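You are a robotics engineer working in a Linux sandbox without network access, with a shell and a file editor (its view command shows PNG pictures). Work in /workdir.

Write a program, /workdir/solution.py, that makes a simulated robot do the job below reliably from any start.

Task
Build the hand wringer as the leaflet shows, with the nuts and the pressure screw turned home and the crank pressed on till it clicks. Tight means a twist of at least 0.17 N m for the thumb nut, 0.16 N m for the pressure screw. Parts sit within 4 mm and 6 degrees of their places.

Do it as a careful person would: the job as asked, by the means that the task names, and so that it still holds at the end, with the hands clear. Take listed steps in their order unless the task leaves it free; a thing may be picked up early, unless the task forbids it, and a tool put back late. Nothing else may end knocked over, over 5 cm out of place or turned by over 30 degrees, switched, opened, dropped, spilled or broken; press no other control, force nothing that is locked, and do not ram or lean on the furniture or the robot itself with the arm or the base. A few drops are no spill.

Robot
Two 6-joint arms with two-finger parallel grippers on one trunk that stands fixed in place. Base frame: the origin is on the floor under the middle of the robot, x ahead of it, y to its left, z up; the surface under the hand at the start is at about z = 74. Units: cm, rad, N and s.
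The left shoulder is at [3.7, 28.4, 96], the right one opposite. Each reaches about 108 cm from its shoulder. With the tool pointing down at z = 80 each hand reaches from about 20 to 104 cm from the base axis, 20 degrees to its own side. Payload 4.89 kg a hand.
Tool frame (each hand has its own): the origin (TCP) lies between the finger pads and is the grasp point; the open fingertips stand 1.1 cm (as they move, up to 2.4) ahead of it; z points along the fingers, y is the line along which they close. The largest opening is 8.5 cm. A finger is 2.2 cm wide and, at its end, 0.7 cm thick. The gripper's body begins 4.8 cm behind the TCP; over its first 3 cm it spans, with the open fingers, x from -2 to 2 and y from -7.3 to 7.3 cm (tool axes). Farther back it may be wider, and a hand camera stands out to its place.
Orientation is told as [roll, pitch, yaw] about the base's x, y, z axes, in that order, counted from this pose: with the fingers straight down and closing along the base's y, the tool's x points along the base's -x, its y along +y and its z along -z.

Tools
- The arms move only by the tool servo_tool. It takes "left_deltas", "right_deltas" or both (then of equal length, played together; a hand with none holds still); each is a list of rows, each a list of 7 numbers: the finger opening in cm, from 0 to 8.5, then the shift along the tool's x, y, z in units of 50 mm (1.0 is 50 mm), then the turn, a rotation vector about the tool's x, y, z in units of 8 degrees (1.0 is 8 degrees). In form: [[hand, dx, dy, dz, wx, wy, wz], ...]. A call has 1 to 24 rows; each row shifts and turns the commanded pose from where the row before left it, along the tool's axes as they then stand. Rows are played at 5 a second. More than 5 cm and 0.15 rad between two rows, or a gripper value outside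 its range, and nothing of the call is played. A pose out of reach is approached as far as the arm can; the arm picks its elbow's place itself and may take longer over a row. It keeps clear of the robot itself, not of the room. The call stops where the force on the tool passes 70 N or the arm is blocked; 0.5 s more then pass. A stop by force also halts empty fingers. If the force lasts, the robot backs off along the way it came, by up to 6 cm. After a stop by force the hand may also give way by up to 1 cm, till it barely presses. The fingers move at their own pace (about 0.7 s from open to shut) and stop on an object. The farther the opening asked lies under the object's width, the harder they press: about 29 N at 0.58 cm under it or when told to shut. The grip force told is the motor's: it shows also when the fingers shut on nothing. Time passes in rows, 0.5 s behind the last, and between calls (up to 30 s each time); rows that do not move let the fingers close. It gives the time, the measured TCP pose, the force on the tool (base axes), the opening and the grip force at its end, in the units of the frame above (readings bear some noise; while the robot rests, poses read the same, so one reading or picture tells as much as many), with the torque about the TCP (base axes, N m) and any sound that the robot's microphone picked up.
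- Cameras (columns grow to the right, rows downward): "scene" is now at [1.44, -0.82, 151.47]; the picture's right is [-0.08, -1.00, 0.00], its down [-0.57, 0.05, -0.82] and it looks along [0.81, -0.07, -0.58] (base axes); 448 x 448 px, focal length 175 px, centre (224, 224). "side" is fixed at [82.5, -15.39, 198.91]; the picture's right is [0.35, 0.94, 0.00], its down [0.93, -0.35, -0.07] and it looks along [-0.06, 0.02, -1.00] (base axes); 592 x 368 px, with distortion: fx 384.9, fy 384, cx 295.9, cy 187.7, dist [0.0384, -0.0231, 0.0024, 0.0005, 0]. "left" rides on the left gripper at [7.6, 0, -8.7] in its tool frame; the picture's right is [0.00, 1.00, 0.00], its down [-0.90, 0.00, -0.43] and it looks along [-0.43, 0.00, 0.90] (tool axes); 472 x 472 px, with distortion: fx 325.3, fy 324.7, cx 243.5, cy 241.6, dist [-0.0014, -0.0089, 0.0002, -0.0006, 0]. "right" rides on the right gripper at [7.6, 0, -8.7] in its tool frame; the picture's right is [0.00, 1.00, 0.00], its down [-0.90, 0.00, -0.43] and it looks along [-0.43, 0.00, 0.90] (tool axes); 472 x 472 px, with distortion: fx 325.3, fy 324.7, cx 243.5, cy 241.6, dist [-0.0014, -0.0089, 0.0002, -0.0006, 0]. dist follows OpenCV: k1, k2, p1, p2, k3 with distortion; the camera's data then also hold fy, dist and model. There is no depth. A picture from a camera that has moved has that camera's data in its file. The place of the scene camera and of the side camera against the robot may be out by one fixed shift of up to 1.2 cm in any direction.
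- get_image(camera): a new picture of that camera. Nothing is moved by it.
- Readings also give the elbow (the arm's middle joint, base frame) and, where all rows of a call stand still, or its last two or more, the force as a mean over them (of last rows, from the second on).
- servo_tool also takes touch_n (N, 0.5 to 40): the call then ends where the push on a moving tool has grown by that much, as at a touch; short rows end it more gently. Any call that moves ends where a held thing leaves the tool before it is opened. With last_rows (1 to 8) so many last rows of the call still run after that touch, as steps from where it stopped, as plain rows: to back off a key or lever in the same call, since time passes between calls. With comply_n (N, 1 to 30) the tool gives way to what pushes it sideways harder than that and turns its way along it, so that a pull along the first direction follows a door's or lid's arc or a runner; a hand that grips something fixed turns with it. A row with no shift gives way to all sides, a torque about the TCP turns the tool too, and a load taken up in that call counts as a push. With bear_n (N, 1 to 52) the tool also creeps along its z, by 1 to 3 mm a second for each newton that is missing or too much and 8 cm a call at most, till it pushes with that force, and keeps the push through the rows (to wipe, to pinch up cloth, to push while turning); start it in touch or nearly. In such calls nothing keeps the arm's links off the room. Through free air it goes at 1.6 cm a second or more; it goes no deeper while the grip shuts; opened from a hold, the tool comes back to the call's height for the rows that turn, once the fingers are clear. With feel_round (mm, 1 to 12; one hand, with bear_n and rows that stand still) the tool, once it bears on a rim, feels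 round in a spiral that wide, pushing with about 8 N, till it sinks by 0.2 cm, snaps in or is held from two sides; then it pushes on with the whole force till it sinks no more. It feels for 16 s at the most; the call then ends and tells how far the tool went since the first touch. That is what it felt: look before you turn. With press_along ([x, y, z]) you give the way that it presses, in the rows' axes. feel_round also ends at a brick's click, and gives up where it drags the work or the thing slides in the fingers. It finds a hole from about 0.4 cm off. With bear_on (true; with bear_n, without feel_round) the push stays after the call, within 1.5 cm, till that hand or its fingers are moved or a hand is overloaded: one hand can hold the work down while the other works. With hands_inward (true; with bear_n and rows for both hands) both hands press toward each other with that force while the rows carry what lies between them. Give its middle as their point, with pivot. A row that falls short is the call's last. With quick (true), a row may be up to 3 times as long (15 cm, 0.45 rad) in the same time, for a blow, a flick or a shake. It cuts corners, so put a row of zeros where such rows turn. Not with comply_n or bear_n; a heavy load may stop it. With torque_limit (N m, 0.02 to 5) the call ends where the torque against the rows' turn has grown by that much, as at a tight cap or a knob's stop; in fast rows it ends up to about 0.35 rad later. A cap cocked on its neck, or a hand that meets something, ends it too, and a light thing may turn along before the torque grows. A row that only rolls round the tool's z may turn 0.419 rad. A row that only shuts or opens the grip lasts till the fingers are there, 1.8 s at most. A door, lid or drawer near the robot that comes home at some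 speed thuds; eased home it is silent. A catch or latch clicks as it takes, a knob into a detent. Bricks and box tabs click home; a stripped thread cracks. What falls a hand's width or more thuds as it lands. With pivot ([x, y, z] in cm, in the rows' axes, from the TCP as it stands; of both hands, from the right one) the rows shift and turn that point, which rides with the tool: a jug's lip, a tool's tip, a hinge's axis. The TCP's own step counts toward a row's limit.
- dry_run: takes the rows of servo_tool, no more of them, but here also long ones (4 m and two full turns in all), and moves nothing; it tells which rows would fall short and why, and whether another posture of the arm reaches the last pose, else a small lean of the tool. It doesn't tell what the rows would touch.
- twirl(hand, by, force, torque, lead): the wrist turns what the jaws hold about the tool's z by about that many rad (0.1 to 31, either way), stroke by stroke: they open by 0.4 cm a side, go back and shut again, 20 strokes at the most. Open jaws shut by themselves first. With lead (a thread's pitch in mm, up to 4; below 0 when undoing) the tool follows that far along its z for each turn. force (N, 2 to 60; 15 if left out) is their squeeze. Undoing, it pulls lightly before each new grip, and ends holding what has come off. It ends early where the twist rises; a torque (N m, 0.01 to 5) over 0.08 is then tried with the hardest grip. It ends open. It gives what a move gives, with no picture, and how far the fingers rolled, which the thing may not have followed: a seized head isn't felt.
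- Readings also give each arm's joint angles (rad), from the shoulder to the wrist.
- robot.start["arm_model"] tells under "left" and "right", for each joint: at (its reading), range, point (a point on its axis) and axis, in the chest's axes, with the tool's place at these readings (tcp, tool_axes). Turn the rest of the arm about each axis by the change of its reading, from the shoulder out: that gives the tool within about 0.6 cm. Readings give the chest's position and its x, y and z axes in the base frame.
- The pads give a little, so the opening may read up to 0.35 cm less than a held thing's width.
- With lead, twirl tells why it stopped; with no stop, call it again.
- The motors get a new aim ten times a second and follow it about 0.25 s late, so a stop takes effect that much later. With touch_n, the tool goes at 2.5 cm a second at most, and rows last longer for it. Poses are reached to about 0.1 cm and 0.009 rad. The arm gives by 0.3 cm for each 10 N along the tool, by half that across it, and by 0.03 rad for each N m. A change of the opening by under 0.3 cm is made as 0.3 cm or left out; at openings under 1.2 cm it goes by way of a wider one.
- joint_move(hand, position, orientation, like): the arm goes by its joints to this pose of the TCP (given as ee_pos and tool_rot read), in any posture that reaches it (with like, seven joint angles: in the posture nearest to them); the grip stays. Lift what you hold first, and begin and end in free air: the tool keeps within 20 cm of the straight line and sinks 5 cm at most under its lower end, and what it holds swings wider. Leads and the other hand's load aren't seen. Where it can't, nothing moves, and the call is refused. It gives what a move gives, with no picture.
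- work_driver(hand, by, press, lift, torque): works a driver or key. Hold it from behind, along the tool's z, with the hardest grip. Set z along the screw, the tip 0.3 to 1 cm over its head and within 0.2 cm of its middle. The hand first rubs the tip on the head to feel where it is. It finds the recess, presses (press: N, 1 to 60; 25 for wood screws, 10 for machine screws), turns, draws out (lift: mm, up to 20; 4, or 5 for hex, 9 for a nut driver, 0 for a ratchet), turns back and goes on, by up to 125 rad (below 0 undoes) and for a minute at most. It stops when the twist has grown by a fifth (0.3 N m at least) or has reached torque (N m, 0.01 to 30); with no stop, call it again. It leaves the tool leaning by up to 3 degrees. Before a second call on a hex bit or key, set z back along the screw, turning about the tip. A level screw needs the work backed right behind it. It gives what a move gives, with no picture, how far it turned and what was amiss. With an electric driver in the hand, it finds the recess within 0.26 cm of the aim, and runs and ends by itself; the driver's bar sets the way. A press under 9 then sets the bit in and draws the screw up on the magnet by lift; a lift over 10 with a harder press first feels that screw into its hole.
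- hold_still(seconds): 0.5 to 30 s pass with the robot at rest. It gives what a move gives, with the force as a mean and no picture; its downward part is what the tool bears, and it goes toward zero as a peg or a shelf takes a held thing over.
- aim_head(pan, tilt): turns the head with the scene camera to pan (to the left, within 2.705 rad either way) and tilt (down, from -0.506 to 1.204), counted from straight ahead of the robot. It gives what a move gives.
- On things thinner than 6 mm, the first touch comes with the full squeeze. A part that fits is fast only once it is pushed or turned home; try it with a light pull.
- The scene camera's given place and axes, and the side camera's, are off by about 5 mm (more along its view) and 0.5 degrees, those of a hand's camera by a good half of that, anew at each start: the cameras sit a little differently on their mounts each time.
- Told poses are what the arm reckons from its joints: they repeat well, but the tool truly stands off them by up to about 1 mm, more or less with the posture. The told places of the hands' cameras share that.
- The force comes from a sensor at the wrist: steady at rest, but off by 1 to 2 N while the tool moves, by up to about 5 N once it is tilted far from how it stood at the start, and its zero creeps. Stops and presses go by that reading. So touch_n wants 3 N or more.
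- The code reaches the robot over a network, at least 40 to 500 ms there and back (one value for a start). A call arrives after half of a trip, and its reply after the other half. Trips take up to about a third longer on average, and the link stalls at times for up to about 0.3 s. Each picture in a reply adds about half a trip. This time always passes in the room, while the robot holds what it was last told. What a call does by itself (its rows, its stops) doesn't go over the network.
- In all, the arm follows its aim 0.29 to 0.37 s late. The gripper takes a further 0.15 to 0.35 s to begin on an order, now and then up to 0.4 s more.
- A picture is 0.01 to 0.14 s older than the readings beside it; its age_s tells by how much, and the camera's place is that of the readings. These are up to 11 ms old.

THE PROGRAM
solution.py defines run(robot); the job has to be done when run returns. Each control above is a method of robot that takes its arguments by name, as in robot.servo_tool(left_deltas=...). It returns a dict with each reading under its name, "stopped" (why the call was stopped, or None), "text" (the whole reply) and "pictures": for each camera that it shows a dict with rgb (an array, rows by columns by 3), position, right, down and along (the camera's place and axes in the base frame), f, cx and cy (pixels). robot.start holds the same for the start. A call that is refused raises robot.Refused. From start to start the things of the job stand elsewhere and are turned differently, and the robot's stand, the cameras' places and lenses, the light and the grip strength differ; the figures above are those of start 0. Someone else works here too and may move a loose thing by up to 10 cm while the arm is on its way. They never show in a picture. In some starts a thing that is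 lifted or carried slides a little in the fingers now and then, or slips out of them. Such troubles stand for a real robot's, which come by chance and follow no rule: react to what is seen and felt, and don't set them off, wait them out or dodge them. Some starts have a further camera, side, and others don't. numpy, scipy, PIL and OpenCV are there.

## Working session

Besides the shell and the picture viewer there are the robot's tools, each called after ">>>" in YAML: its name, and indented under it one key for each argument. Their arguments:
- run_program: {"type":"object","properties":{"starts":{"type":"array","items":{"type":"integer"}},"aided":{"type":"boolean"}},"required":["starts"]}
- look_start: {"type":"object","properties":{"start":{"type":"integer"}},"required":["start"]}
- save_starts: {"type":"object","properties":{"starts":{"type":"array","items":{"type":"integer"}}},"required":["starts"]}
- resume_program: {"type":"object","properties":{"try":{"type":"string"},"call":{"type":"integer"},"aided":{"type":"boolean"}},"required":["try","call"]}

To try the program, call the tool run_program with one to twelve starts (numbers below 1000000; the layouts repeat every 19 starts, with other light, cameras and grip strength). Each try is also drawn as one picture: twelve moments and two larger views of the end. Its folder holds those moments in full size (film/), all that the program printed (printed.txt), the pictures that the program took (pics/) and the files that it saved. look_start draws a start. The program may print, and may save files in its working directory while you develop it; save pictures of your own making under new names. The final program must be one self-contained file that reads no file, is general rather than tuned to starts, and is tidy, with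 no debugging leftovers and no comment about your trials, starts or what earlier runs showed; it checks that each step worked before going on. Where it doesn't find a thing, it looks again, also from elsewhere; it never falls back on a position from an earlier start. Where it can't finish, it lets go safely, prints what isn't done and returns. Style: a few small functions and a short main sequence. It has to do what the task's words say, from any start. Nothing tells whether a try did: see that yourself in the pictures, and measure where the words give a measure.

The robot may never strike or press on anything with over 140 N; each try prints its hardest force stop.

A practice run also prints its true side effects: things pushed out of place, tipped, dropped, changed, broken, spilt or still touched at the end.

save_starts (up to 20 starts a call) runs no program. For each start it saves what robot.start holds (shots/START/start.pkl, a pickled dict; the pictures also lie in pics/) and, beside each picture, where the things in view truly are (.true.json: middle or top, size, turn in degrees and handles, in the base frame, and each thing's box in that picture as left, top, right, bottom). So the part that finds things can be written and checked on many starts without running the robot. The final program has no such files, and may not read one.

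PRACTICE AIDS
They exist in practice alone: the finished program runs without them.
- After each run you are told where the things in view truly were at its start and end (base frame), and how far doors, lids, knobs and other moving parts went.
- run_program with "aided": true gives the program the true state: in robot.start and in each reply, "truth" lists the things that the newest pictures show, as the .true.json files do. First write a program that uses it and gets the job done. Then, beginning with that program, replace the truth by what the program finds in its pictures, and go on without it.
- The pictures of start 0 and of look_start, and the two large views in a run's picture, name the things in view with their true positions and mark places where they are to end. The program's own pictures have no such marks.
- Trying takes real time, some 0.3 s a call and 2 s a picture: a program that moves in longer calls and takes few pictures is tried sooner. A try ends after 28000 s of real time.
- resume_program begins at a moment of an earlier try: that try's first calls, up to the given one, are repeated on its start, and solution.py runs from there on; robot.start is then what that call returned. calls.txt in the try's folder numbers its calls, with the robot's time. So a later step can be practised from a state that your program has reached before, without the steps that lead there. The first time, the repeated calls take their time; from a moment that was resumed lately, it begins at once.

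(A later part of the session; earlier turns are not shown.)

```bash
cd /workdir; cat src/a_geometry.py src/b_parts.py
```

```text
import contextlib
import functools
import itertools

import cv2
import numpy as np
from scipy.spatial import ConvexHull
from scipy.spatial.transform import Rotation

X, Y, Z = np.eye(3)
PI = np.pi


# ---------------------------------------------------------------- poses (4 x 4 matrices, cm and rad)

def pose(place=(0, 0, 0), turn=(0, 0, 0)):
    """The pose with this place and this rotation vector."""
    T = np.eye(4)
    T[:3, :3] = cv2.Rodrigues(np.array(turn, float))[0]
    T[:3, 3] = place
    return T


def shift(x=0.0, y=0.0, z=0.0):
    return pose((x, y, z))


def spin(axis, angle):
    return pose(turn=angle * axis)


def inv(T):
    out = np.eye(4)
    out[:3, :3] = T[:3, :3].T
    out[:3, 3] = -T[:3, :3].T @ T[:3, 3]
    return out


def apply(T, points):
    return np.asarray(points, float) @ T[:3, :3].T + T[:3, 3]


def turn_of(T):
    return Rotation.from_matrix(T[:3, :3]).as_rotvec()


def yaw_of(T):
    return np.arctan2(T[1, 0], T[0, 0])


def wrap(angle, period=2 * PI):
    return (angle + period / 2) % period - period / 2


def unit(v):
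    return v / np.maximum(np.linalg.norm(v, axis=-1, keepdims=True), 1e-12)


def gap(A, B):
    """The distance and the angle between two poses."""
    return np.linalg.norm(A[:3, 3] - B[:3, 3]), np.linalg.norm(turn_of(inv(A) @ B))


# ---------------------------------------------------------------- shapes

def box(xs, ys, zs):
    return np.array(list(itertools.product(xs, ys, zs)), float)


def prism(axis, span, outline):
    """An outline in the two other axes, drawn out along an axis (0, 1 or 2)."""
    return np.array([np.insert(np.array(p, float), axis, s) for s in span for p in outline])


def lathe(axis, profile, centre=(0, 0), sides=24):
    """A round piece about an axis from (radius, height) pairs."""
    a = np.arange(sides) * 2 * PI / sides
    circle = np.c_[np.cos(a), np.sin(a)]
    return np.vstack([prism(axis, [h], r * circle + centre) for r, h in profile])


def mirrored(pieces, *axes):
    for axis in axes:
        pieces = pieces + [p * (1 - 2 * np.eye(3)[axis]) for p in pieces]
    return pieces


class Shape:
    """A rigid thing: convex pieces, flat rings drawn on them (holes, rims) and points along all edges.

    An edge is sharp where the cosine between its faces is under `crease`; the others show only in outline.
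    """

    def __init__(self, pieces, rings=(), step=0.25, crease=0.9):
        self.corners = np.vstack(list(pieces) + list(rings))
        self.low, self.high = self.corners.min(0), self.corners.max(0)
        self.centre = (self.low + self.high) / 2
        self.radius = np.linalg.norm(self.corners - self.centre, axis=1).max()
        self.planes, edges, first = [], [], 0
        for piece in pieces:
            hull = ConvexHull(piece)
            self.planes.append(np.unique(hull.equations.round(5), axis=0))
            for f, g in ((f, g) for f, near in enumerate(hull.neighbors) for g in near if f < g):
                n, m = hull.equations[[f, g], :3]
                if n @ m < 0.9995:
                    edges.append((*(np.intersect1d(*hull.simplices[[f, g]]) + first), n, m, n @ m < crease, False))
            first += len(piece)
        for ring in rings:
            n = unit(np.cross(ring[1] - ring[0], ring[2] - ring[0]))
            edges += [(first + k, first + (k + 1) % len(ring), n, -n, True, True) for k in range(len(ring))]
            first += len(ring)
        self.all_planes, self.firsts = np.vstack(self.planes), np.cumsum([0, *map(len, self.planes[:-1])])
        self.sample_edges(*map(np.array, zip(*edges)), step)
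        inner = np.random.default_rng(0).uniform(self.low, self.high, (1000, 3))
        self.inner = inner[self.depth(inner) > 0.05][:60]
        probes = np.vstack([self.corners, self.points, self.inner[:20]])
        self.probes = probes[np.unique(np.round(probes / 0.5), axis=0, return_index=True)[1]]

    def sample_edges(self, i, j, n, m, sharp, drawn, step):
        run = self.corners[j] - self.corners[i]
        length = np.linalg.norm(run, axis=1)
        count = np.ceil(length / step).astype(int)
        e = np.repeat(np.arange(len(i)), count)
        t = np.concatenate([(np.arange(c) + 0.5) / c for c in count])
        points, along = self.corners[i[e]] + t[:, None] * run[e], unit(run)[e]
        side = np.cross(along, n[e])
        angles = np.arange(16) * PI / 8 + 0.1
        filled = sum(self.depth(points + 0.02 * (np.cos(a) * n[e] + np.sin(a) * side)) > 0 for a in angles)
        own = np.arccos(np.clip(np.sum(n[e] * m[e], 1), -1, 1)) < 0.46
        keep = drawn[e] | ((filled < 15) & ((filled != 8) | own))
        e = e[keep]
        self.points, self.along, self.faces = points[keep], along[keep], np.array([n[e], m[e]])
        self.sharp, self.drawn, self.length = sharp[e], drawn[e], (length / count)[e]
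        self.ends, self.t = (i[e], j[e]), t[keep]  # dev

    def resting(self, turn):
        """The pose of the shape, turned by a rotation vector, lying on the plane z = 0 with its middle over the origin."""
        T = pose(turn=turn)
        return shift(*-apply(T, self.centre)[:2], -apply(T, self.corners)[:, 2].min()) @ T

    def depth(self, points):
        """How far points lie inside (below zero: about how far outside)."""
        outside = self.all_planes[:, :3] @ points.T + self.all_planes[:, 3:]
        return -np.maximum.reduceat(outside, self.firsts).min(0)

    def distance(self, points, within):
        """About how far the nearest of the points is from the shape, if that is less than `within`."""
        near = np.all((points > self.low - within) & (points < self.high + within), axis=1)
        return min(within, -self.depth(points[near]).max()) if near.any() else within

    def hides(self, eye, points, slack=0.04):
        """Which points are hidden from the eye by this shape (all in its own axes)."""
        rays = points - eye
        reach = np.linalg.norm(rays, axis=1)
        rays = rays / reach[:, None]
        hidden = np.zeros(len(points), bool)
        near = np.flatnonzero(np.linalg.norm(np.cross(rays, self.centre - eye), axis=1) < self.radius)
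        for p in self.planes if len(near) else ():
            slope = rays[near] @ p[:, :3].T
            t = -(p[:, :3] @ eye + p[:, 3] + slack) / np.where(np.abs(slope) < 1e-9, 1e-9, slope)
            enter, leave = np.where(slope < 0, t, 0).max(1), np.where(slope >= 0, t, 1e9).min(1)
            hidden[near] |= enter < np.minimum(leave, reach[near])
        return hidden

    def facing(self, eye):
        """The edge points that would show from the eye if nothing stood in the way."""
        a, b = np.sum(self.faces * (eye - self.points), axis=2) > 0
        return np.flatnonzero((a != b) | (self.sharp & a))


def clearance(these, those, within=3.0):
    """The least distance between two lists of (shape, pose), if that is less than `within`."""
    for (a, A), (b, B) in itertools.product(these, those):
        between = inv(B) @ A
        if np.linalg.norm(apply(between, a.centre) - b.centre) < a.radius + b.radius + within:
            within = b.distance(apply(between, a.probes), within)
            within = a.distance(apply(inv(between), b.probes), within)
    return within


# ---------------------------------------------------------------- the shapes of the parts and of the hand
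# A part's axes are the frame's once it is fitted: x toward the crank, y to the back, z up.

def ring(axis, radius, height, centre=(0, 0)):
    return lathe(axis, [(radius, height)], centre)


def frame_shape():
    post = np.vstack([box((10.2, 12.2), (1.55, 3.35), (1.45, 18.78)), box((10.4, 12.0), (1.75, 3.15), (19.18,))])
    stud = lathe(2, [(0.29, 19.18), (0.29, 21.8)], (11.2, 2.45), 12)
    bracket = prism(0, (10.6, 11.8), [(3.35, 8.25), (8.3, 8.25), (8.3, 7.47), (3.35, 4.2)])
    gusset = prism(0, (10.6, 11.8), [(3.35, 1.45), (6.57, 1.45), (3.35, 6.9)])
    pin = lathe(2, [(0.33, 8.25), (0.33, 9.46)], (11.2, 6.2), 12)
    sill = box((10.2, 12.2), (-1.55, 1.55), (1.45, 6.9))
    side_rib = prism(0, (-6.05, 6.05), [(2.9, 1.45), (3.29, 1.45), (3.29, 2.07)])
    end_rib = prism(1, (-1.78, 1.78), [(8.6, 1.45), (9.24, 1.45), (9.24, 2.07)])
    base = [box((-13.5, 13.5), (-7, 7), (0.42, 1.45)), box((-8, 8), (-2, 2), (0, 0.42))]
    return Shape(base + mirrored([post, stud, bracket, gusset, pin], 0, 1)
                 + mirrored([sill, end_rib], 0) + mirrored([side_rib], 1))


def bearing_shape(height, groove_over, groove_under):
    low, high = 0.6 * groove_under, height - 0.6 * groove_over
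    cheek = [(1.5, 0), (1.5, height), (0.63 + 0.3 * groove_over, height), (0.63, high + 0.17 * groove_over),
             (0.63, low - 0.2 * groove_under), (0.63 + 0.3 * groove_under, 0)]
    return Shape([box((-1.46, 1.46), (-0.63, 0.63), (low, high))] + mirrored([prism(0, (-1.46, 1.46), cheek)], 1)
                 + mirrored([box((1.05, 1.46), (1.5, 2.1), (0, height))], 0, 1), step=0.15)


def pan_shape():
    def rim(a, b, r, z):
        turns = [(k * PI / 2 + t, k) for k in range(4) for t in np.linspace(0, PI / 2, 5)]
        return np.array([((a - r) * (1, -1, -1, 1)[k] + r * np.cos(t), (b - r) * (1, 1, -1, -1)[k] + r * np.sin(t), z)
                         for t, k in turns])
    return Shape([np.vstack([rim(8.5, 2.8, 0.55, 1.8), rim(8.38, 2.69, 0.55, 0)])], [rim(8.22, 2.52, 0.35, 1.8)])


def roller_shape(crank_end):
    return Shape([lathe(0, [(1.75, -8), (1.9, -7.85), (1.9, 7.85), (1.75, 8)]), lathe(0, [(0.83, -9.6), (0.83, 9.6)]),
                  lathe(0, [(0.55, -13.1), (0.55, crank_end)])])


def leaflet_shape():
    card = prism(0, (-21.1, 21.1), [(-9.4, 0), (-7.4, 0), (6.0, 27.5)])
    return Shape([card, box((-21.1, 21.1), (-9.3, 9.6), (0, 0.1))], step=0.5)


def cradle_shape():
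    return Shape([box((-7, 7), (-6.3, 6.3), (0, 0.8))] + mirrored([box((5, 6.6), (-6.3, 6.3), (0, 2.6))], 0), step=0.5)


def spring_shape():
    back = [(0, 2.6), (2.2, 2.6), (5.0, 2.27), (7.46, 1.68), (9.6, 1.0), (13.13, 1.0)]
    leaf = [prism(1, (-1.3, 1.3), [a, b, (b[0], b[1] - 0.48), (a[0], a[1] - 0.48)]) for a, b in zip(back, back[1:])]
    hook = prism(1, (-1.3, 1.3), [(13.13, 1.0), (13.38, 0.7), (13.38, 0), (13.15, 0), (13.1, 0.52)])
    return Shape(mirrored(leaf + [hook], 0) + [lathe(2, [(0.3, 2.6), (0.3, 3.2)], sides=12)])


def bridge_shape():
    arm = prism(1, (-1.4, 1.4), [(0, 0), (0, 1.85), (9.8, 1.2), (9.8, 0)])
    return Shape(mirrored([box((9.8, 12.6), (-3.6, 3.6), (0, 1.2)), arm], 0) + [lathe(2, [(1.8, 0), (1.8, 2.0)])],
                 mirrored([ring(2, 0.44, 1.2, (11.2, 2.45))], 0, 1) + [ring(2, 0.69, 2.0)])


def board_shape():
    return Shape([box((-12.4, 12.4), (-2.2, 2.2), (0, 1.1))], mirrored([ring(2, 0.57, 1.1, (11.2, 0))], 0))


def nut_shape():
    return Shape([lathe(2, [(1.22, 0.4), (1.22, 1.5)]), lathe(2, [(0.97, 0), (0.97, 0.4)])], [ring(2, 0.3, 1.5)], 0.15)


def screw_shape():
    bar = np.vstack([box((-x, x), (-y, y), (5.22 - z, 5.22 + z))
                     for x, y, z in ((2.53, 0.23, 0.52), (2.3, 0.46, 0.52), (2.3, 0.23, 0.75))])
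    return Shape([bar, lathe(2, [(0.88, 4.02), (0.88, 5.78)]),
                  lathe(2, [(0.3, 0), (0.46, 0.3), (0.46, 4.02)], sides=16)], step=0.15, crease=0.4)


def crank_shape():
    handle = lathe(0, [(0.85, 0.5), (1.09, 1.45), (1.09, 4.65), (0.64, 5.5)], (0, -6))
    return Shape([lathe(0, [(1.05, -1.7), (1.05, 0.5)]), box((-0.5, 0.5), (-0.6, 0.6), (-6, 0)),
                  lathe(0, [(0.89, -0.5), (0.89, 0.5)], (0, -6)), handle], [ring(0, 0.77, -1.7)], 0.15)


def knuckle(opening):
    """The y and z of a finger's knuckle in the tool's axes."""
    out = opening / 2 - 0.57
    return 1.32 + out, np.sqrt(5.749 ** 2 - out ** 2) - 7.75


def fingertip(opening):
    """How far the fingertips stand ahead of the TCP."""
    return knuckle(opening)[1] + 4.45


@functools.lru_cache(maxsize=None)
def hand_shape(opening, camera=True):
    y, z = knuckle(opening)
    pad = box((-1.1, 1.1), (opening / 2, opening / 2 + 0.8), (z + 0.7, z + 4.45))
    finger = prism(0, (-1.35, 1.35), [(y - 0.6, z - 0.5), (y - 0.55, z + 0.7), (y, z + 3.2), (y + 0.55, z + 3.0),
                                      (y + 2.4, z - 0.3), (y + 2.3, z - 1.2)])
    links = prism(0, (-1.95, 1.95), [(0.7, -7.8), (y - 0.6, z + 0.2), (y, z + 0.6), (y + 0.6, z + 0.2),
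                                     (y + 2.4, z - 0.6), (6.8, -6.4), (6.8, -9.2), (3, -9.2)])
    body = [box((-3, 3), (-3.9, 3.9), (-9, -6.4)), lathe(2, [(5.7, -14.5), (5.7, -8.2)], sides=12),
            lathe(2, [(4.3, -20), (4.3, -14.5)], sides=8)]
    return Shape(mirrored([pad, finger, links], 1) + body + camera * [box((3, 9.6), (-2.2, 2.2), (-12.5, -7.7))],
                 step=0.5)


def pads_shape(opening):
    """Just those edges of the two pads that the hand's camera sees sharply."""
    y, z = opening / 2, knuckle(opening)[1] + 0.7
    pads = Shape(mirrored([box((-1.1, 1.1), (y + 0.15, y + 0.66), (z, z + 3.41)),
                           box((-1.1, 1.1), (y, y + 0.15), (z, z + 3.76))], 1), step=0.1)
    side, ahead = np.abs(pads.points[:, 1]) - y, pads.points[:, 2] - z
    strip = (side > 0.14) & (pads.points[:, 0] > 1.09) & (ahead < 3.42)
    far_edge = (side < 0.01) & (pads.points[:, 0] < -1.09) & (ahead > 0.1) & (ahead < 3.1)
    tip = (side < 0.01) & (np.abs(pads.points[:, 0]) < 0.55) & (ahead > 3.7)
    pads.length = pads.length * (strip | far_edge | tip)
    return pads


UPRIGHT, ON_SIDE, ON_END, OVERTURNED = 0 * X, PI / 2 * X, PI / 2 * Y, PI * X


class Kind:
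    """A kind of thing.

    `colour` is how it looks on a table top of the colour WOOD. `rests` are the ways it may lie; it is laid out in
    one of the first `usual` of them, raised by `lift`. `pinches` are the ways to hold it, the best first, each as a
    point, the line along which the pads close, and the width there. `alike` are the turns after which it fits its
    seat as before.
    """

    def __init__(self, name, shape, count, colour, pinches=(), alike=(), rests=(UPRIGHT,), usual=1, lift=0.0):
        self.name, self.shape, self.count, self.colour = name, shape, count, colour
        self.pinches, self.alike, self.rests = pinches, alike, [shape.resting(turn) for turn in rests]
        self.usual_rests = [shift(z=lift) @ rest for rest in self.rests[:usual]]


def turns(axis, count):
    return [spin(axis, 2 * PI * k / count) for k in range(count)]


def pinches(points, axis, width):
    return [(np.array(point, float), axis, width) for point in points]


def along(xs, z, width):
    return pinches([(x, 0, z) for x in xs], Y, width)


def all_round(z, width):
    return [(z * Z, turn[:3, 0], width) for turn in turns(Z, 12)[:6]]


def bearing(name, colour, height, grooves, grip_at):
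    return Kind(name, bearing_shape(height, *grooves), 2, colour,
                pinches([(0, 0, grip_at)], X, 2.92) + pinches([(0, 0, height / 2)], Y, 4.2), HALF_TURNS,
                (UPRIGHT, ON_SIDE, ON_END, OVERTURNED)[:4 - all(grooves)])


WOOD, BASE_TOP = (225, 170, 110), 1.45
HALF_TURNS, ANY_TURN, ROLLS = turns(Z, 2), turns(Z, 12), [spin(X, 0.2 * k) for k in range(-3, 4)]
ANY_WAY, BAR_DOWN = (UPRIGHT, ON_SIDE, OVERTURNED), (spin(Z, 0.17), spin(Z, -0.17))
FRAME = Kind("frame", frame_shape(), 1, (74, 97, 75), pinches(box((-11.2, 11.2), (-6.4, 6.4), (7.5,)), X, 1.2))
LEAFLET = Kind("leaflet", leaflet_shape(), 1, (196, 177, 151))
STAND = Kind("screw stand", Shape([lathe(2, [(2.4, 0), (2.4, 2.38)])], [ring(2, 0.61, 2.38)]), 1, (193, 142, 91))
CRADLE = Kind("roller cradle", cradle_shape(), 1, WOOD)
PAN = Kind("drip pan", pan_shape(), 1, (231, 214, 191), along((0, -2, 2, -6, 6), 1.65, 5.55), HALF_TURNS, ANY_WAY)
BRONZE = bearing("bronze bearing", (185, 134, 48), 1.8, (True, False), 1.2)
MIDDLE = bearing("middle bearing", (219, 173, 118), 3.8, (True, True), 2.8)
TOP = bearing("top bearing", (90, 80, 72), 2.2, (False, True), 1.8)
DRIVE_ROLLER = Kind("drive roller", roller_shape(15.6), 1, (171, 161, 150), along((0.3, -0.7, 1.3), -0.3, 3.8), ROLLS,
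                    lift=0.77)
TOP_ROLLER = Kind("top roller", roller_shape(13.1), 1, (245, 224, 190), along((0, -1, 1), -0.3, 3.8),
                  [a @ b for a in HALF_TURNS for b in ROLLS], lift=0.77)
SPRING = Kind("leaf spring", spring_shape(), 1, (74, 68, 67),
              along((0, -1.7, 1.7, -3.4, 3.4), 2.0, 2.6) + pinches([(-1.6, 0, 2.36), (1.6, 0, 2.36)], Z, 0.48), HALF_TURNS, ANY_WAY)
CUP = Kind("thrust cup", Shape([lathe(2, [(1.19, 0), (1.19, 1.38)])], [ring(2, 0.36, 0)], 0.15), 1, (198, 150, 60),
           all_round(1.05, 2.38), ANY_TURN, ANY_WAY)
BRIDGE = Kind("bridge", bridge_shape(), 1, (102, 130, 102), along((0,), 1.1, 3.6) + along((-3.2, 3.2), 1.0, 2.8), HALF_TURNS, ANY_WAY)
NUT = Kind("thumb nut", nut_shape(), 4, (209, 191, 175), all_round(1.1, 2.44), ANY_TURN, ANY_WAY)
SCREW = Kind("pressure screw", screw_shape(), 1, (82, 72, 64),
             [(z * Z, roll[:3, 0], 0.9) for z in (2.6, 2.0) for roll in BAR_DOWN] + pinches([(0, 0, 5.4)], Y, 1.76)
             + pinches([(-2.1, 0, 5.21), (2.1, 0, 5.21)], Z, 1.48), ANY_TURN,
             [turn_of(pose(turn=ON_SIDE) @ roll) for roll in BAR_DOWN] + [UPRIGHT], 3)
BOARD = Kind("feed board", board_shape(), 2, (252, 212, 156), along((0, -3, 3, -9, 9), 0.95, 4.4), HALF_TURNS)
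CRANK = Kind("crank", crank_shape(), 1, (164, 146, 100),
             pinches([(0, 0, -3.3), (0, 0, -2.6)], X, 1.0) + pinches([(2.6, 0, -6)], Z, 2.18),
             [spin(X, 0.2 * k) for k in range(-8, 9)], (ON_SIDE, -ON_SIDE, -ON_END), 2)
CRANK_HANDLE = np.array([3.6, 0, -6]), Y, 2.18
WORK_ROOM = Shape([box((-15, 25), (-9.5, 9.5), (1.2, 20))], step=1.0)
BRASS = BRONZE, CUP
PARTS = [PAN, BRONZE, DRIVE_ROLLER, MIDDLE, TOP_ROLLER, TOP, SPRING, CUP, BRIDGE, NUT, SCREW, BOARD, CRANK]
```

```bash
cd /workdir; cat src/c_vision.py
```

```text
# ---------------------------------------------------------------- pictures and edge fitting

def camera_pose(picture):
    T = shift(*picture["position"])
    T[:3, :3] = Rotation.from_matrix(np.array([picture[k] for k in ("right", "down", "along")]).T).as_matrix()
    return T


class View:
    """A picture, the pose of its camera, and the shapes of the hand that took it."""

    def __init__(self, picture, camera, blockers=()):
        self.rgb = np.ascontiguousarray(picture["rgb"], np.uint8)
        self.focal = np.array([picture["f"], picture.get("fy", picture["f"])])
        self.middle = np.array([picture["cx"], picture["cy"]])
        self.dist = np.array(picture.get("dist", np.zeros(5)), float)
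        self.pose, self.blockers = camera, list(blockers)

    def project(self, points):
        k1, k2, p1, p2, k3 = self.dist
        points = apply(inv(self.pose), points)
        depth = np.maximum(points[..., 2], 1e-3)
        x, y = np.clip(points[..., 0] / depth, -2, 2), np.clip(points[..., 1] / depth, -2, 2)
        r = x * x + y * y
        u = x * k + 2 * p1 * x * y + p2 * (r + 2 * x * x)
        v = y * k + 2 * p2 * x * y + p1 * (r + 2 * y * y)
        return np.stack([u, v], -1) * self.focal + self.middle

    def holds(self, uv, border=4):
        return np.all((uv > border) & (uv < np.array(self.rgb.shape[1::-1]) - 1 - border), axis=-1)

    def clear(self, points, others=()):
        """Which points are in the picture and hidden neither by the hand nor by the others."""
        free = self.holds(self.project(points))
        for things, slack in ((self.blockers, -0.05), (others, 0.04)):
            for shape, T in things:
                back = inv(T)
                free[free] = ~shape.hides(apply(back, self.pose[:3, 3]), apply(back, points[free]), slack)
        return free

    def edges(self, shape, T, others=()):
        """The indices of the shape's edge points that show in this picture."""
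        front = shape.facing(apply(inv(T), self.pose[:3, 3]))
        return front[self.clear(apply(T, shape.points[front]), [(shape, T), *others])]

    @functools.lru_cache(maxsize=8)
    def slopes(self):
        smooth = cv2.GaussianBlur(np.float32(self.rgb), (0, 0), 0.6)
        return [cv2.Scharr(smooth, -1, *d) / 32 for d in ((1, 0), (0, 1))]

    def profiles(self, uv, normals, steps):
        """At steps along each normal: the colour slope across the edge, and how clear an edge that is (0 to 1)."""
        places = (uv[:, None] + steps[:, None] * normals[:, None]).astype(np.float32)
        gx, gy = (cv2.remap(g, places, None, cv2.INTER_CUBIC) for g in self.slopes())
        nx, ny = normals[:, 0, None, None], normals[:, 1, None, None]
        across = np.linalg.norm(gx * nx + gy * ny, axis=2)
        clearness = np.clip(across - np.linalg.norm(gy * nx - gx * ny, axis=2) - 1.2, 0, None)
        return across, clearness / (clearness + 6)


class Outline:
    """The edges of a shape as one picture should show them."""

    def __init__(self, view, shape, T, seen):
        self.view, self.points = view, apply(T, shape.points[seen])
        self.uv = view.project(self.points)
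        run = (view.project(self.points + 0.01 * shape.along[seen] @ T[:3, :3].T) - self.uv) / 0.01
        self.normals, self.lengthwise = unit(run[:, ::-1] * (1, -1)), np.abs(shape.along[seen, 0]) > 0.8
        self.weights = np.minimum(np.linalg.norm(run, axis=1) * shape.length[seen], 6) / 6

    def levers(self, axes):
        """How far each edge moves in the picture per shift and turn of the shape in these axes."""
        moves = [(self.view.project(self.points + 0.01 * a) - self.uv) / 0.01 for a in axes[:3, :3].T]
        slide = np.stack([np.sum(m * self.normals, 1) for m in moves], 1)
        return np.hstack([slide, np.cross(apply(inv(axes), self.points), slide)])

    def ridges(self, reach):
        """Steps along the normals, the clearness of the edges that peak there, and their exact offsets."""
        steps = np.arange(-reach - 0.5, reach + 0.6, 0.5)
        across, clearness = self.view.profiles(self.uv, self.normals, steps)
        left, mid, right = across[:, :-2], across[:, 1:-1], across[:, 2:]
        fine = np.clip(0.25 * (right - left) / np.maximum(2 * mid - left - right, 1e-6), -0.25, 0.25)
        return clearness[:, 1:-1] * ((mid >= left) & (mid > right)), steps[1:-1] + fine

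    def nearest(self, reach):
        """For each point the offset of the likeliest true edge, and that edge's clearness."""
        clearness, offsets = self.ridges(reach)
        best = np.arange(len(offsets)), np.argmax(clearness * np.exp(-0.5 * (offsets / reach) ** 2), axis=1)
        return offsets[best], clearness[best]


SAMPLES = np.random.default_rng(0).normal(size=(3000, 6))


def rough_steps(outlines, axes, spread, count):
    """The few shifts and turns within the spread that lay the outlines best onto edges."""
    levers = np.vstack([o.levers(axes) for o in outlines])
    weights = np.concatenate([o.weights for o in outlines])
    swing = np.sqrt(np.average(np.square(levers) @ np.square(spread), weights=weights))
    reach = int(np.clip(3 * swing, 4, 40))
    ridges = np.vstack([o.ridges(reach)[0] for o in outlines]).astype(np.float32)
    some = slice(None, None, 1 + len(weights) // 400)
    levers, weights, ridges = levers[some], weights[some] / weights[some].sum(), ridges[some]

    def merits(steps, blur):
        soft = cv2.GaussianBlur(cv2.dilate(ridges, np.ones((1, 1 + 2 * int(blur)))), (0, 1), blur, sigmaY=0.01)
        at = np.clip(np.round(2 * (steps @ levers.T + reach)).astype(int), 0, soft.shape[1] - 1)
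        return soft[np.arange(len(soft)), at] @ weights * np.exp(-0.01 * np.sum(np.square(steps / spread), 1))

    steps = 1.2 * SAMPLES * spread
    steps = steps[np.argsort(-merits(steps, max(2.0, 0.4 * swing)))[:4 * count]]
    for scale in 0.3, 0.15, 0.07:
        tries = steps[:, None] + scale * SAMPLES[:150] * spread
        found = merits(tries.reshape(-1, 6), max(1.5, scale * swing)).reshape(len(steps), -1)
        steps = tries[np.arange(len(steps)), found.argmax(1)]
    chosen = []
    for step in steps[np.argsort(-found.max(1))]:
        if all(np.sqrt(np.square(levers @ (step - other)) @ weights) > 1.2 for other in chosen):
            chosen.append(step)
    return chosen[:count]


class Fit:
    """Moves a shape till its edges lie on those in the pictures.

    `sights` are (view, shape) pairs, `T` is where the shape should be, and `spread` tells how far it may be
    from there, as a shift and a turn in `axes`. Gives `pose`, `evidence` (edge length), `score` (0 to 1) and
    `end_score`, which leaves out the edges that would fit just as well with the thing shifted along its length.
    """

    def __init__(self, sights, T, axes, spread, others=(), tries=3):
        self.start, self.axes, self.spread, self.others = T, axes, np.maximum(spread, 1e-5), others
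        self.pose, self.score, self.end_score, self.evidence, self.step = T, 0.0, 0.0, 0.0, np.zeros(6)
        self.sights = self.in_sight(sights, T)
        if not self.sights:
            return
        steps = rough_steps(self.outlines(self.step), axes, self.spread, tries)
        self.step = max((self.refine(step, (2.5, 2, 1.5)) for step in steps), key=self.merit)
        self.sights = self.in_sight(sights, self.moved(self.step))
        if self.sights:
            self.step = self.refine(self.step, (2, 1.5, 1.5))
            self.pose = self.moved(self.step)
            outlines = self.outlines(self.step)
            (self.score, self.evidence), (share, length) = agreement(outlines), agreement(outlines, 0)
            self.end_score = share if length > 6 else self.score
            self.end_length = length  # dev

    def in_sight(self, sights, T):
        seen = [(view, shape, view.edges(shape, T, self.others)) for view, shape in sights]
        return [(view, shape, edges) for view, shape, edges in seen if np.count_nonzero(shape.length[edges]) >= 12]

    def moved(self, step):
        return self.axes @ pose(step[:3], step[3:]) @ inv(self.axes) @ self.start

    def outlines(self, step):
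        return [Outline(view, shape, self.moved(step), seen) for view, shape, seen in self.sights]

    def merit(self, step):
        return agreement(self.outlines(step))[0] * np.exp(-0.01 * np.sum(np.square(step / self.spread)))

    def refine(self, step, reaches):
        for reach in reaches:
            matrix, pull = np.diag(self.spread ** -2), -step / self.spread ** 2
            for outline in self.outlines(step):
                offsets, clearness = outline.nearest(reach)
                weights = 3 * outline.weights * clearness / (1 + (offsets / (0.4 * reach)) ** 2) ** 2
                levers = outline.levers(self.axes)
                matrix, pull = matrix + levers.T * weights @ levers, pull + levers.T @ (weights * offsets)
            step = step + np.linalg.solve(matrix, pull)
        return step


def agreement(outlines, lengthwise=1):
    """The share of the outlines that lies on clear edges, and their length. Edges along the shape's x may be left out."""
    hits = length = 0.0
    for outline in outlines:
        weights, (offsets, clearness) = outline.weights * np.where(outline.lengthwise, lengthwise, 1), outline.nearest(1.5)
        hits, length = hits + weights @ (clearness * np.exp(-0.5 * (offsets / 0.7) ** 2)), length + weights.sum()
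    return hits / max(length, 1e-6), length
```

```bash
cd /workdir; cat src/d_arms.py
```

```text
# ---------------------------------------------------------------- the arms

DOWN = spin(Y, PI)
FULL_STRETCH, FULL_ROLL = 80.3, 2.95


class Trouble(Exception):
    """A step didn't go as it should. `thing` is the one whose place is in doubt, if any."""

    def __init__(self, what, thing=None):
        super().__init__(what)
        self.thing = thing


def raised(T, height):
    return shift(z=height) @ T


def pointing_down(T):
    return T @ pose(turn=Rotation.align_vectors([-T[2, :3]], [Z])[0].as_rotvec())


def between(A, B, share):
    T = A @ pose(turn=share * turn_of(inv(A) @ B))
    T[:3, 3] += share * (B[:3, 3] - A[:3, 3])
    return T


def line(A, B, step=3.5, swing=0.13):
    """The poses on the straight way from A to B, without A."""
    length, angle = gap(A, B)
    count = int(max(1, np.ceil(length / step), np.ceil(angle / swing)))
    return [between(A, B, k / count) for k in range(1, count + 1)]


class Posture:
    """How an arm stands when its tool is at a pose: `stretch` (shoulder to wrist), `roll` and `joints`."""

    def __init__(self, side, T):
        self.base, wrist = np.array([6.0, 42.0 * side, 96.0]), apply(T, -24.2 * Z)
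        out = wrist - self.base
        self.radius = np.hypot(*out[:2])
        self.pan = np.arctan2(out[1], out[0]) + side * np.arcsin(min(1.0, 13.4 / self.radius))
        across = np.array([-np.sin(self.pan), np.cos(self.pan), 0])
        axis = unit(np.cross(T[:3, 2], across))
        inner = wrist - 10 * axis
        outer = inner + 13.4 * side * across
        self.stretch = np.linalg.norm(outer - self.base)
        self.roll = np.arctan2(T[:3, 1] @ axis, -T[:3, 0] @ axis)
        bend = np.arccos(np.clip((39.2 ** 2 + self.stretch ** 2 - 42.5 ** 2) / (78.4 * self.stretch), -1, 1))
        forearm = apply(spin(across, bend), unit(self.base - outer))
        self.joints = np.array([wrist, (wrist + inner) / 2, inner, (inner + outer) / 2, outer,
                                *(outer + k * forearm for k in (8, 16, 24))])
        self.sound = (self.stretch < FULL_STRETCH and self.radius > 28 and abs(self.roll) < FULL_ROLL
                      and abs(T[:3, 2] @ across) < 0.845 and (inner[0] > 22 or inner[2] > 88))


def strain(hand, T):
    """How awkward a pose is for the arm."""
    posture = Posture(hand.side, T)
    if not posture.sound:
        return np.inf
    return max(0, posture.stretch - 74) / 6 + max(0, abs(posture.roll) - 1.7) + 0.05 * abs(posture.roll)


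class Hand:
    """One arm with its gripper and camera. `aim` is the pose last commanded, `hold` that of the held thing in it."""

    def __init__(self, bench, name):
        self.bench, self.robot, self.name, self.side = bench, bench.robot, name, 1 if name == "left" else -1
        self.aim, self.opening, self.held, self.hold, self.gripped = self.pose, 8.5, None, None, 0.0
        self.told_mount = inv(self.pose) @ camera_pose(self.robot.start["pictures"][name])
        self.mount, self.gain = self.told_mount, 1.0

    def reading(self, what):
        return np.array(self.bench.reply[f"{self.name}_{what}"])

    @property
    def pose(self):
        T = shift(*self.reading("ee_pos"))
        T[:3, :3] = Rotation.from_euler("xyz", self.reading("tool_rot")).as_matrix()
        return T @ DOWN

    @property
    def width(self):
        return round(float(self.reading("opening")), 1)

    def rows(self, poses):
        moves = [inv(A) @ B for A, B in zip([self.aim, *poses], poses)]
        self.aim = poses[-1]
        return [[float(v) for v in (self.opening, *move[:3, 3] / 5, *np.degrees(turn_of(move)) / 8)] for move in moves]

    def play(self, poses, opening=None, **options):
        """Sends the tool through the poses. Gives the reason if it was stopped on the way."""
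        self.opening = self.opening if opening is None else float(np.clip(opening, 0, 8.5))
        return self.bench.play({self: poses}, **options)

    def check_load(self):
        if self.held:
            thing = self.held
            thing.pose = self.pose @ self.hold
            if self.reading("opening") < self.gripped - 0.45:
                self.held = None
                raise Trouble(f"the {thing.kind.name} slipped out of the fingers", thing)

    def move(self, goal, step=3.5, **options):
        return self.play(line(self.aim, goal, step), **options)

    def grip(self, opening):
        """Sets the fingers and gives the opening that they reach."""
        self.play([self.aim] * 3, opening)
        return float(self.reading("opening"))

    def look(self):
        """Lets the arm settle and takes a picture. The view also carries the hand and its pose."""
        self.bench.reply = self.robot.hold_still(seconds=0.5)
        self.aim = self.pose
        self.check_load()
        picture = self.robot.get_image(camera=self.name)["pictures"][self.name]
        tool = camera_pose(picture) @ inv(self.told_mount)
        view = View(picture, tool @ self.mount, [(hand_shape(self.width, False), tool)])
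        view.hand, view.tool, view.opening = self, tool, float(self.reading("opening"))
        log_view(self, view)  # dev
        return view

    def calibrate(self):
        """Finds how the camera truly sits on the hand, from the finger pads at three openings."""
        sights = []
        for opening in 2.5, 5.5, 8.5:
            self.grip(opening)
            view = self.look()
            view.pose, view.blockers = self.mount, []
            sights.append((view, pads_shape(view.opening)))
        fit = Fit(sights, np.eye(4), self.mount, [0.25, 0.25, 0.4, 0.005, 0.005, 0.005], tries=5)
        note("calibrate", self.name, fit.step.round(4), round(fit.score, 2))  # dev
        if fit.score > 0.55:
            self.mount = inv(fit.pose) @ self.mount
        return fit.score > 0.55

    def room(self, T, opening, obstacles, within=3.0):
        """The clearance of the arm, the hand and its load at a pose; below zero where the arm can't go."""
        posture = Posture(self.side, T)
        if not posture.sound:
            return -9.0
        body = [(hand_shape(round(opening, 1)), T)] + ([(self.held.shape, T @ self.hold)] if self.held else [])
        for shape, place in obstacles:
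            within = shape.distance(apply(inv(place), posture.joints), within + 6) - 6
        lowest = min(posture.joints[:, 2].min() - 6, *(apply(P, shape.corners)[:, 2].min() for shape, P in body))
        return min(clearance(body, obstacles, within), 4 * (lowest - self.bench.table))

    def can_pass(self, poses, opening, obstacles, need):
        return all(self.room(T, opening, obstacles, need + 0.1) > need for T in poses)

    def within_reach(self, T):
        """The pose, drawn toward the shoulder as far as the arm needs."""
        for _ in range(40):
            posture = Posture(self.side, T)
            if posture.stretch < FULL_STRETCH - 0.5:
                break
            T = shift(*unit((posture.base - T[:3, 3]) * (1, 1, 0))) @ T
        return T

    def sweep(self, A, B, step):
        """Like a line, but slow downward, and the wrist rolls the way round that its joint allows."""
        first, last = Posture(self.side, A).roll, Posture(self.side, B).roll
        level_a, level_b = A @ spin(Z, -first), B @ spin(Z, -last)
        length, angle = gap(level_a, level_b)
        count = int(np.ceil(max(1, length / step, (A[2, 3] - B[2, 3]) / 1.6, (angle + abs(last - first)) / 0.135)))
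        levels = [between(level_a, level_b, k / count) for k in range(1, count + 1)]
        return [T @ spin(Z, first + k / count * (last - first)) for k, T in enumerate(levels, 1)]

    def route(self, goal, opening):
        """A clear way to the goal that stays as low as it can, or None."""
        obstacles, width = self.bench.obstacles(self.held), self.width if self.held else opening
        obstacles += [(hand_shape(other.width), other.pose) for other in self.bench.hands if other is not self]
        ends = [(T, self.room(T, width, obstacles)) for T in (self.aim, goal)]

        def clear(T, margin):
            need = min([margin] + [room - 0.25 + 0.08 * margin * gap(T, end)[0] for end, room in ends])
            return self.room(T, width, obstacles, margin + 0.1) > need

        heights = [0.0, *np.arange(max(self.aim[2, 3], goal[2, 3]), self.bench.table + 50, 4)]
        paces, either = ((2.0, 3.5), (0.5, 1.2)), (False, True)
        for (margin, step), upright, backing, height in itertools.product(paces, either, either, heights):
            first, last = (T @ shift(z=-7 * (backing and room < 3)) for T, room in ends)
            high = [self.within_reach(raised(T, height - T[2, 3])) if height > T[2, 3] else T for T in (first, last)]
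            across = [self.within_reach(pointing_down(T)) for T in high if upright]
            stops = [self.aim, first, high[0], *across, high[1], last, goal]
            legs = [self.sweep(A, B, step) for A, B in zip(stops, stops[1:]) if sum(gap(A, B)) > 1e-4]
            if all(clear(T, margin) for leg in legs for T in leg):
                return [T for leg in legs for T in leg + leg[-1:]] or [goal]
        return None

    def stay_low(self, goal):
        """Takes the load level toward a higher goal as far as the way is clear, so that it has not far to fall."""
        obstacles, ways = self.bench.obstacles(self.held) + [(WORK_ROOM, self.bench.frame.pose)], []
        for start in (raised(self.aim, lift) for lift in (0, 1.5, 3)):
            way = [start, *self.sweep(start, raised(goal, start[2, 3] - goal[2, 3]), 3.5)]
            ways.append(list(itertools.takewhile(lambda T: self.room(T, self.width, obstacles) > 2, way)))
        way = max(ways, key=len)
        if len(way) > 2 and self.play(way):
            raise Trouble(f"the {self.name} hand was held up on its way")

    def travel(self, goal, opening=None, alone=True):
        """Goes to a pose in free air, round all that is known to stand in the way. The other hand makes room."""
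        for other in self.bench.hands:
            if alone and other is not self:
                other.park()
        if self.held and goal[2, 3] > self.aim[2, 3] + 6:
            self.stay_low(goal)
        way = self.route(goal, self.opening if opening is None else opening)
        if way is None:
            raise Trouble(f"the {self.name} hand finds no clear way")
        stopped = self.play(way, opening)
        if stopped or gap(self.pose, goal)[0] > 1.0:
            self.aim = self.pose
            raise Trouble(f"the {self.name} hand was held up on its way ({stopped})")

    def park(self):
        aside = pose((42, 58 * self.side, self.bench.table + 36), 0.3 * self.side * Z) @ DOWN
        if gap(self.aim, aside)[0] > 2:
            self.travel(aside, alone=False)

    def viewpoint(self, eye, target):
        """How far from the wish, and at which pose of the tool, the camera can best look from the eye at the target."""
        along, roll, obstacles = unit(np.subtract(target, eye)), Posture(self.side, self.aim).roll, self.bench.obstacles()
        camera = shift(*eye)
        camera[:3, :3] = Rotation.align_vectors([along], [Z])[0].as_matrix()
        poses = [self.within_reach(camera @ turn @ inv(self.mount)) for turn in turns(Z, 12)]
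        return min(((np.linalg.norm(apply(T, self.mount[:3, 3]) - eye) + strain(self, T)
                     + 0.5 * abs(Posture(self.side, T).roll - roll) + 1e3 * (self.room(T, 8.5, obstacles) < 2), T)
                    for T in poses), key=lambda option: option[0])


class Thing:
    """A thing on the bench. Once it is in the frame, `seat` is its pose in the frame's axes."""

    def __init__(self, kind, T):
        self.kind, self.shape, self.pose, self.seat = kind, kind.shape, T, None


class Bench:
    """The robot's two hands, and what is known of the table and the things on it."""

    def __init__(self, robot):
        self.robot, self.reply, self.table, self.things = robot, robot.start, 74.0, []
        self.frame = self.rim = None
        self.hands = [Hand(self, "left"), Hand(self, "right")]

    def place_of(self, thing):
        return thing.pose if thing.seat is None else self.frame.pose @ thing.seat

    def loose(self, *kinds):
        return [thing for thing in self.things if thing.kind in kinds and thing.seat is None]

    def part_at(self, kind, seat):
        """The part of this kind that has been put on or over the seat, or has fallen right into it, if any."""
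        for thing, turn in itertools.product(self.loose(kind), kind.alike):
            if np.less(gap(thing.pose, self.frame.pose @ seat @ turn), (0.35, 0.27 if kind.alike is ANY_TURN else 0.11)).all():
                thing.seat = seat @ turn
        return next((thing for thing in self.things if thing.kind is kind and thing.seat is not None
                     and np.linalg.norm((thing.seat - seat)[:2, 3]) < 2), None)

    def missing(self, kind):
        return kind.count - sum(thing.kind is kind for thing in self.things)

    def obstacles(self, *but):
        return [(thing.shape, self.place_of(thing)) for thing in self.things if thing not in but]

    def play(self, ways, **options):
        """Sends one hand or both through their poses. Gives the reason if they were stopped on the way."""
        for k in range(0, max(map(len, ways.values())), 24):
            rows = {hand.name + "_deltas": hand.rows(poses[k:k + 24]) for hand, poses in ways.items()}
            self.reply = self.robot.servo_tool(**rows, **options)
            for hand in ways:
                hand.aim = hand.pose if self.reply["stopped"] else hand.aim
                log(hand, len(rows[hand.name + "_deltas"]), options)  # dev
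                hand.check_load()
            if self.reply["stopped"]:
                return self.reply["stopped"]
        return None

    def look_from(self, eye, target):
        """A picture from about that place, by the free hand that gets there best."""
        options = [(*hand.viewpoint(eye, target), hand) for hand in self.hands if not hand.held]
        cost, T, hand = min(options, key=lambda o: o[0] + 0.02 * gap(o[1], o[2].aim)[0] - 2 * (o[2].side * eye[1] > 0))
        if cost > 1e3:
            raise Trouble("no hand can get a look from there")
        hand.travel(T, 8.5)
        return hand.look()
```

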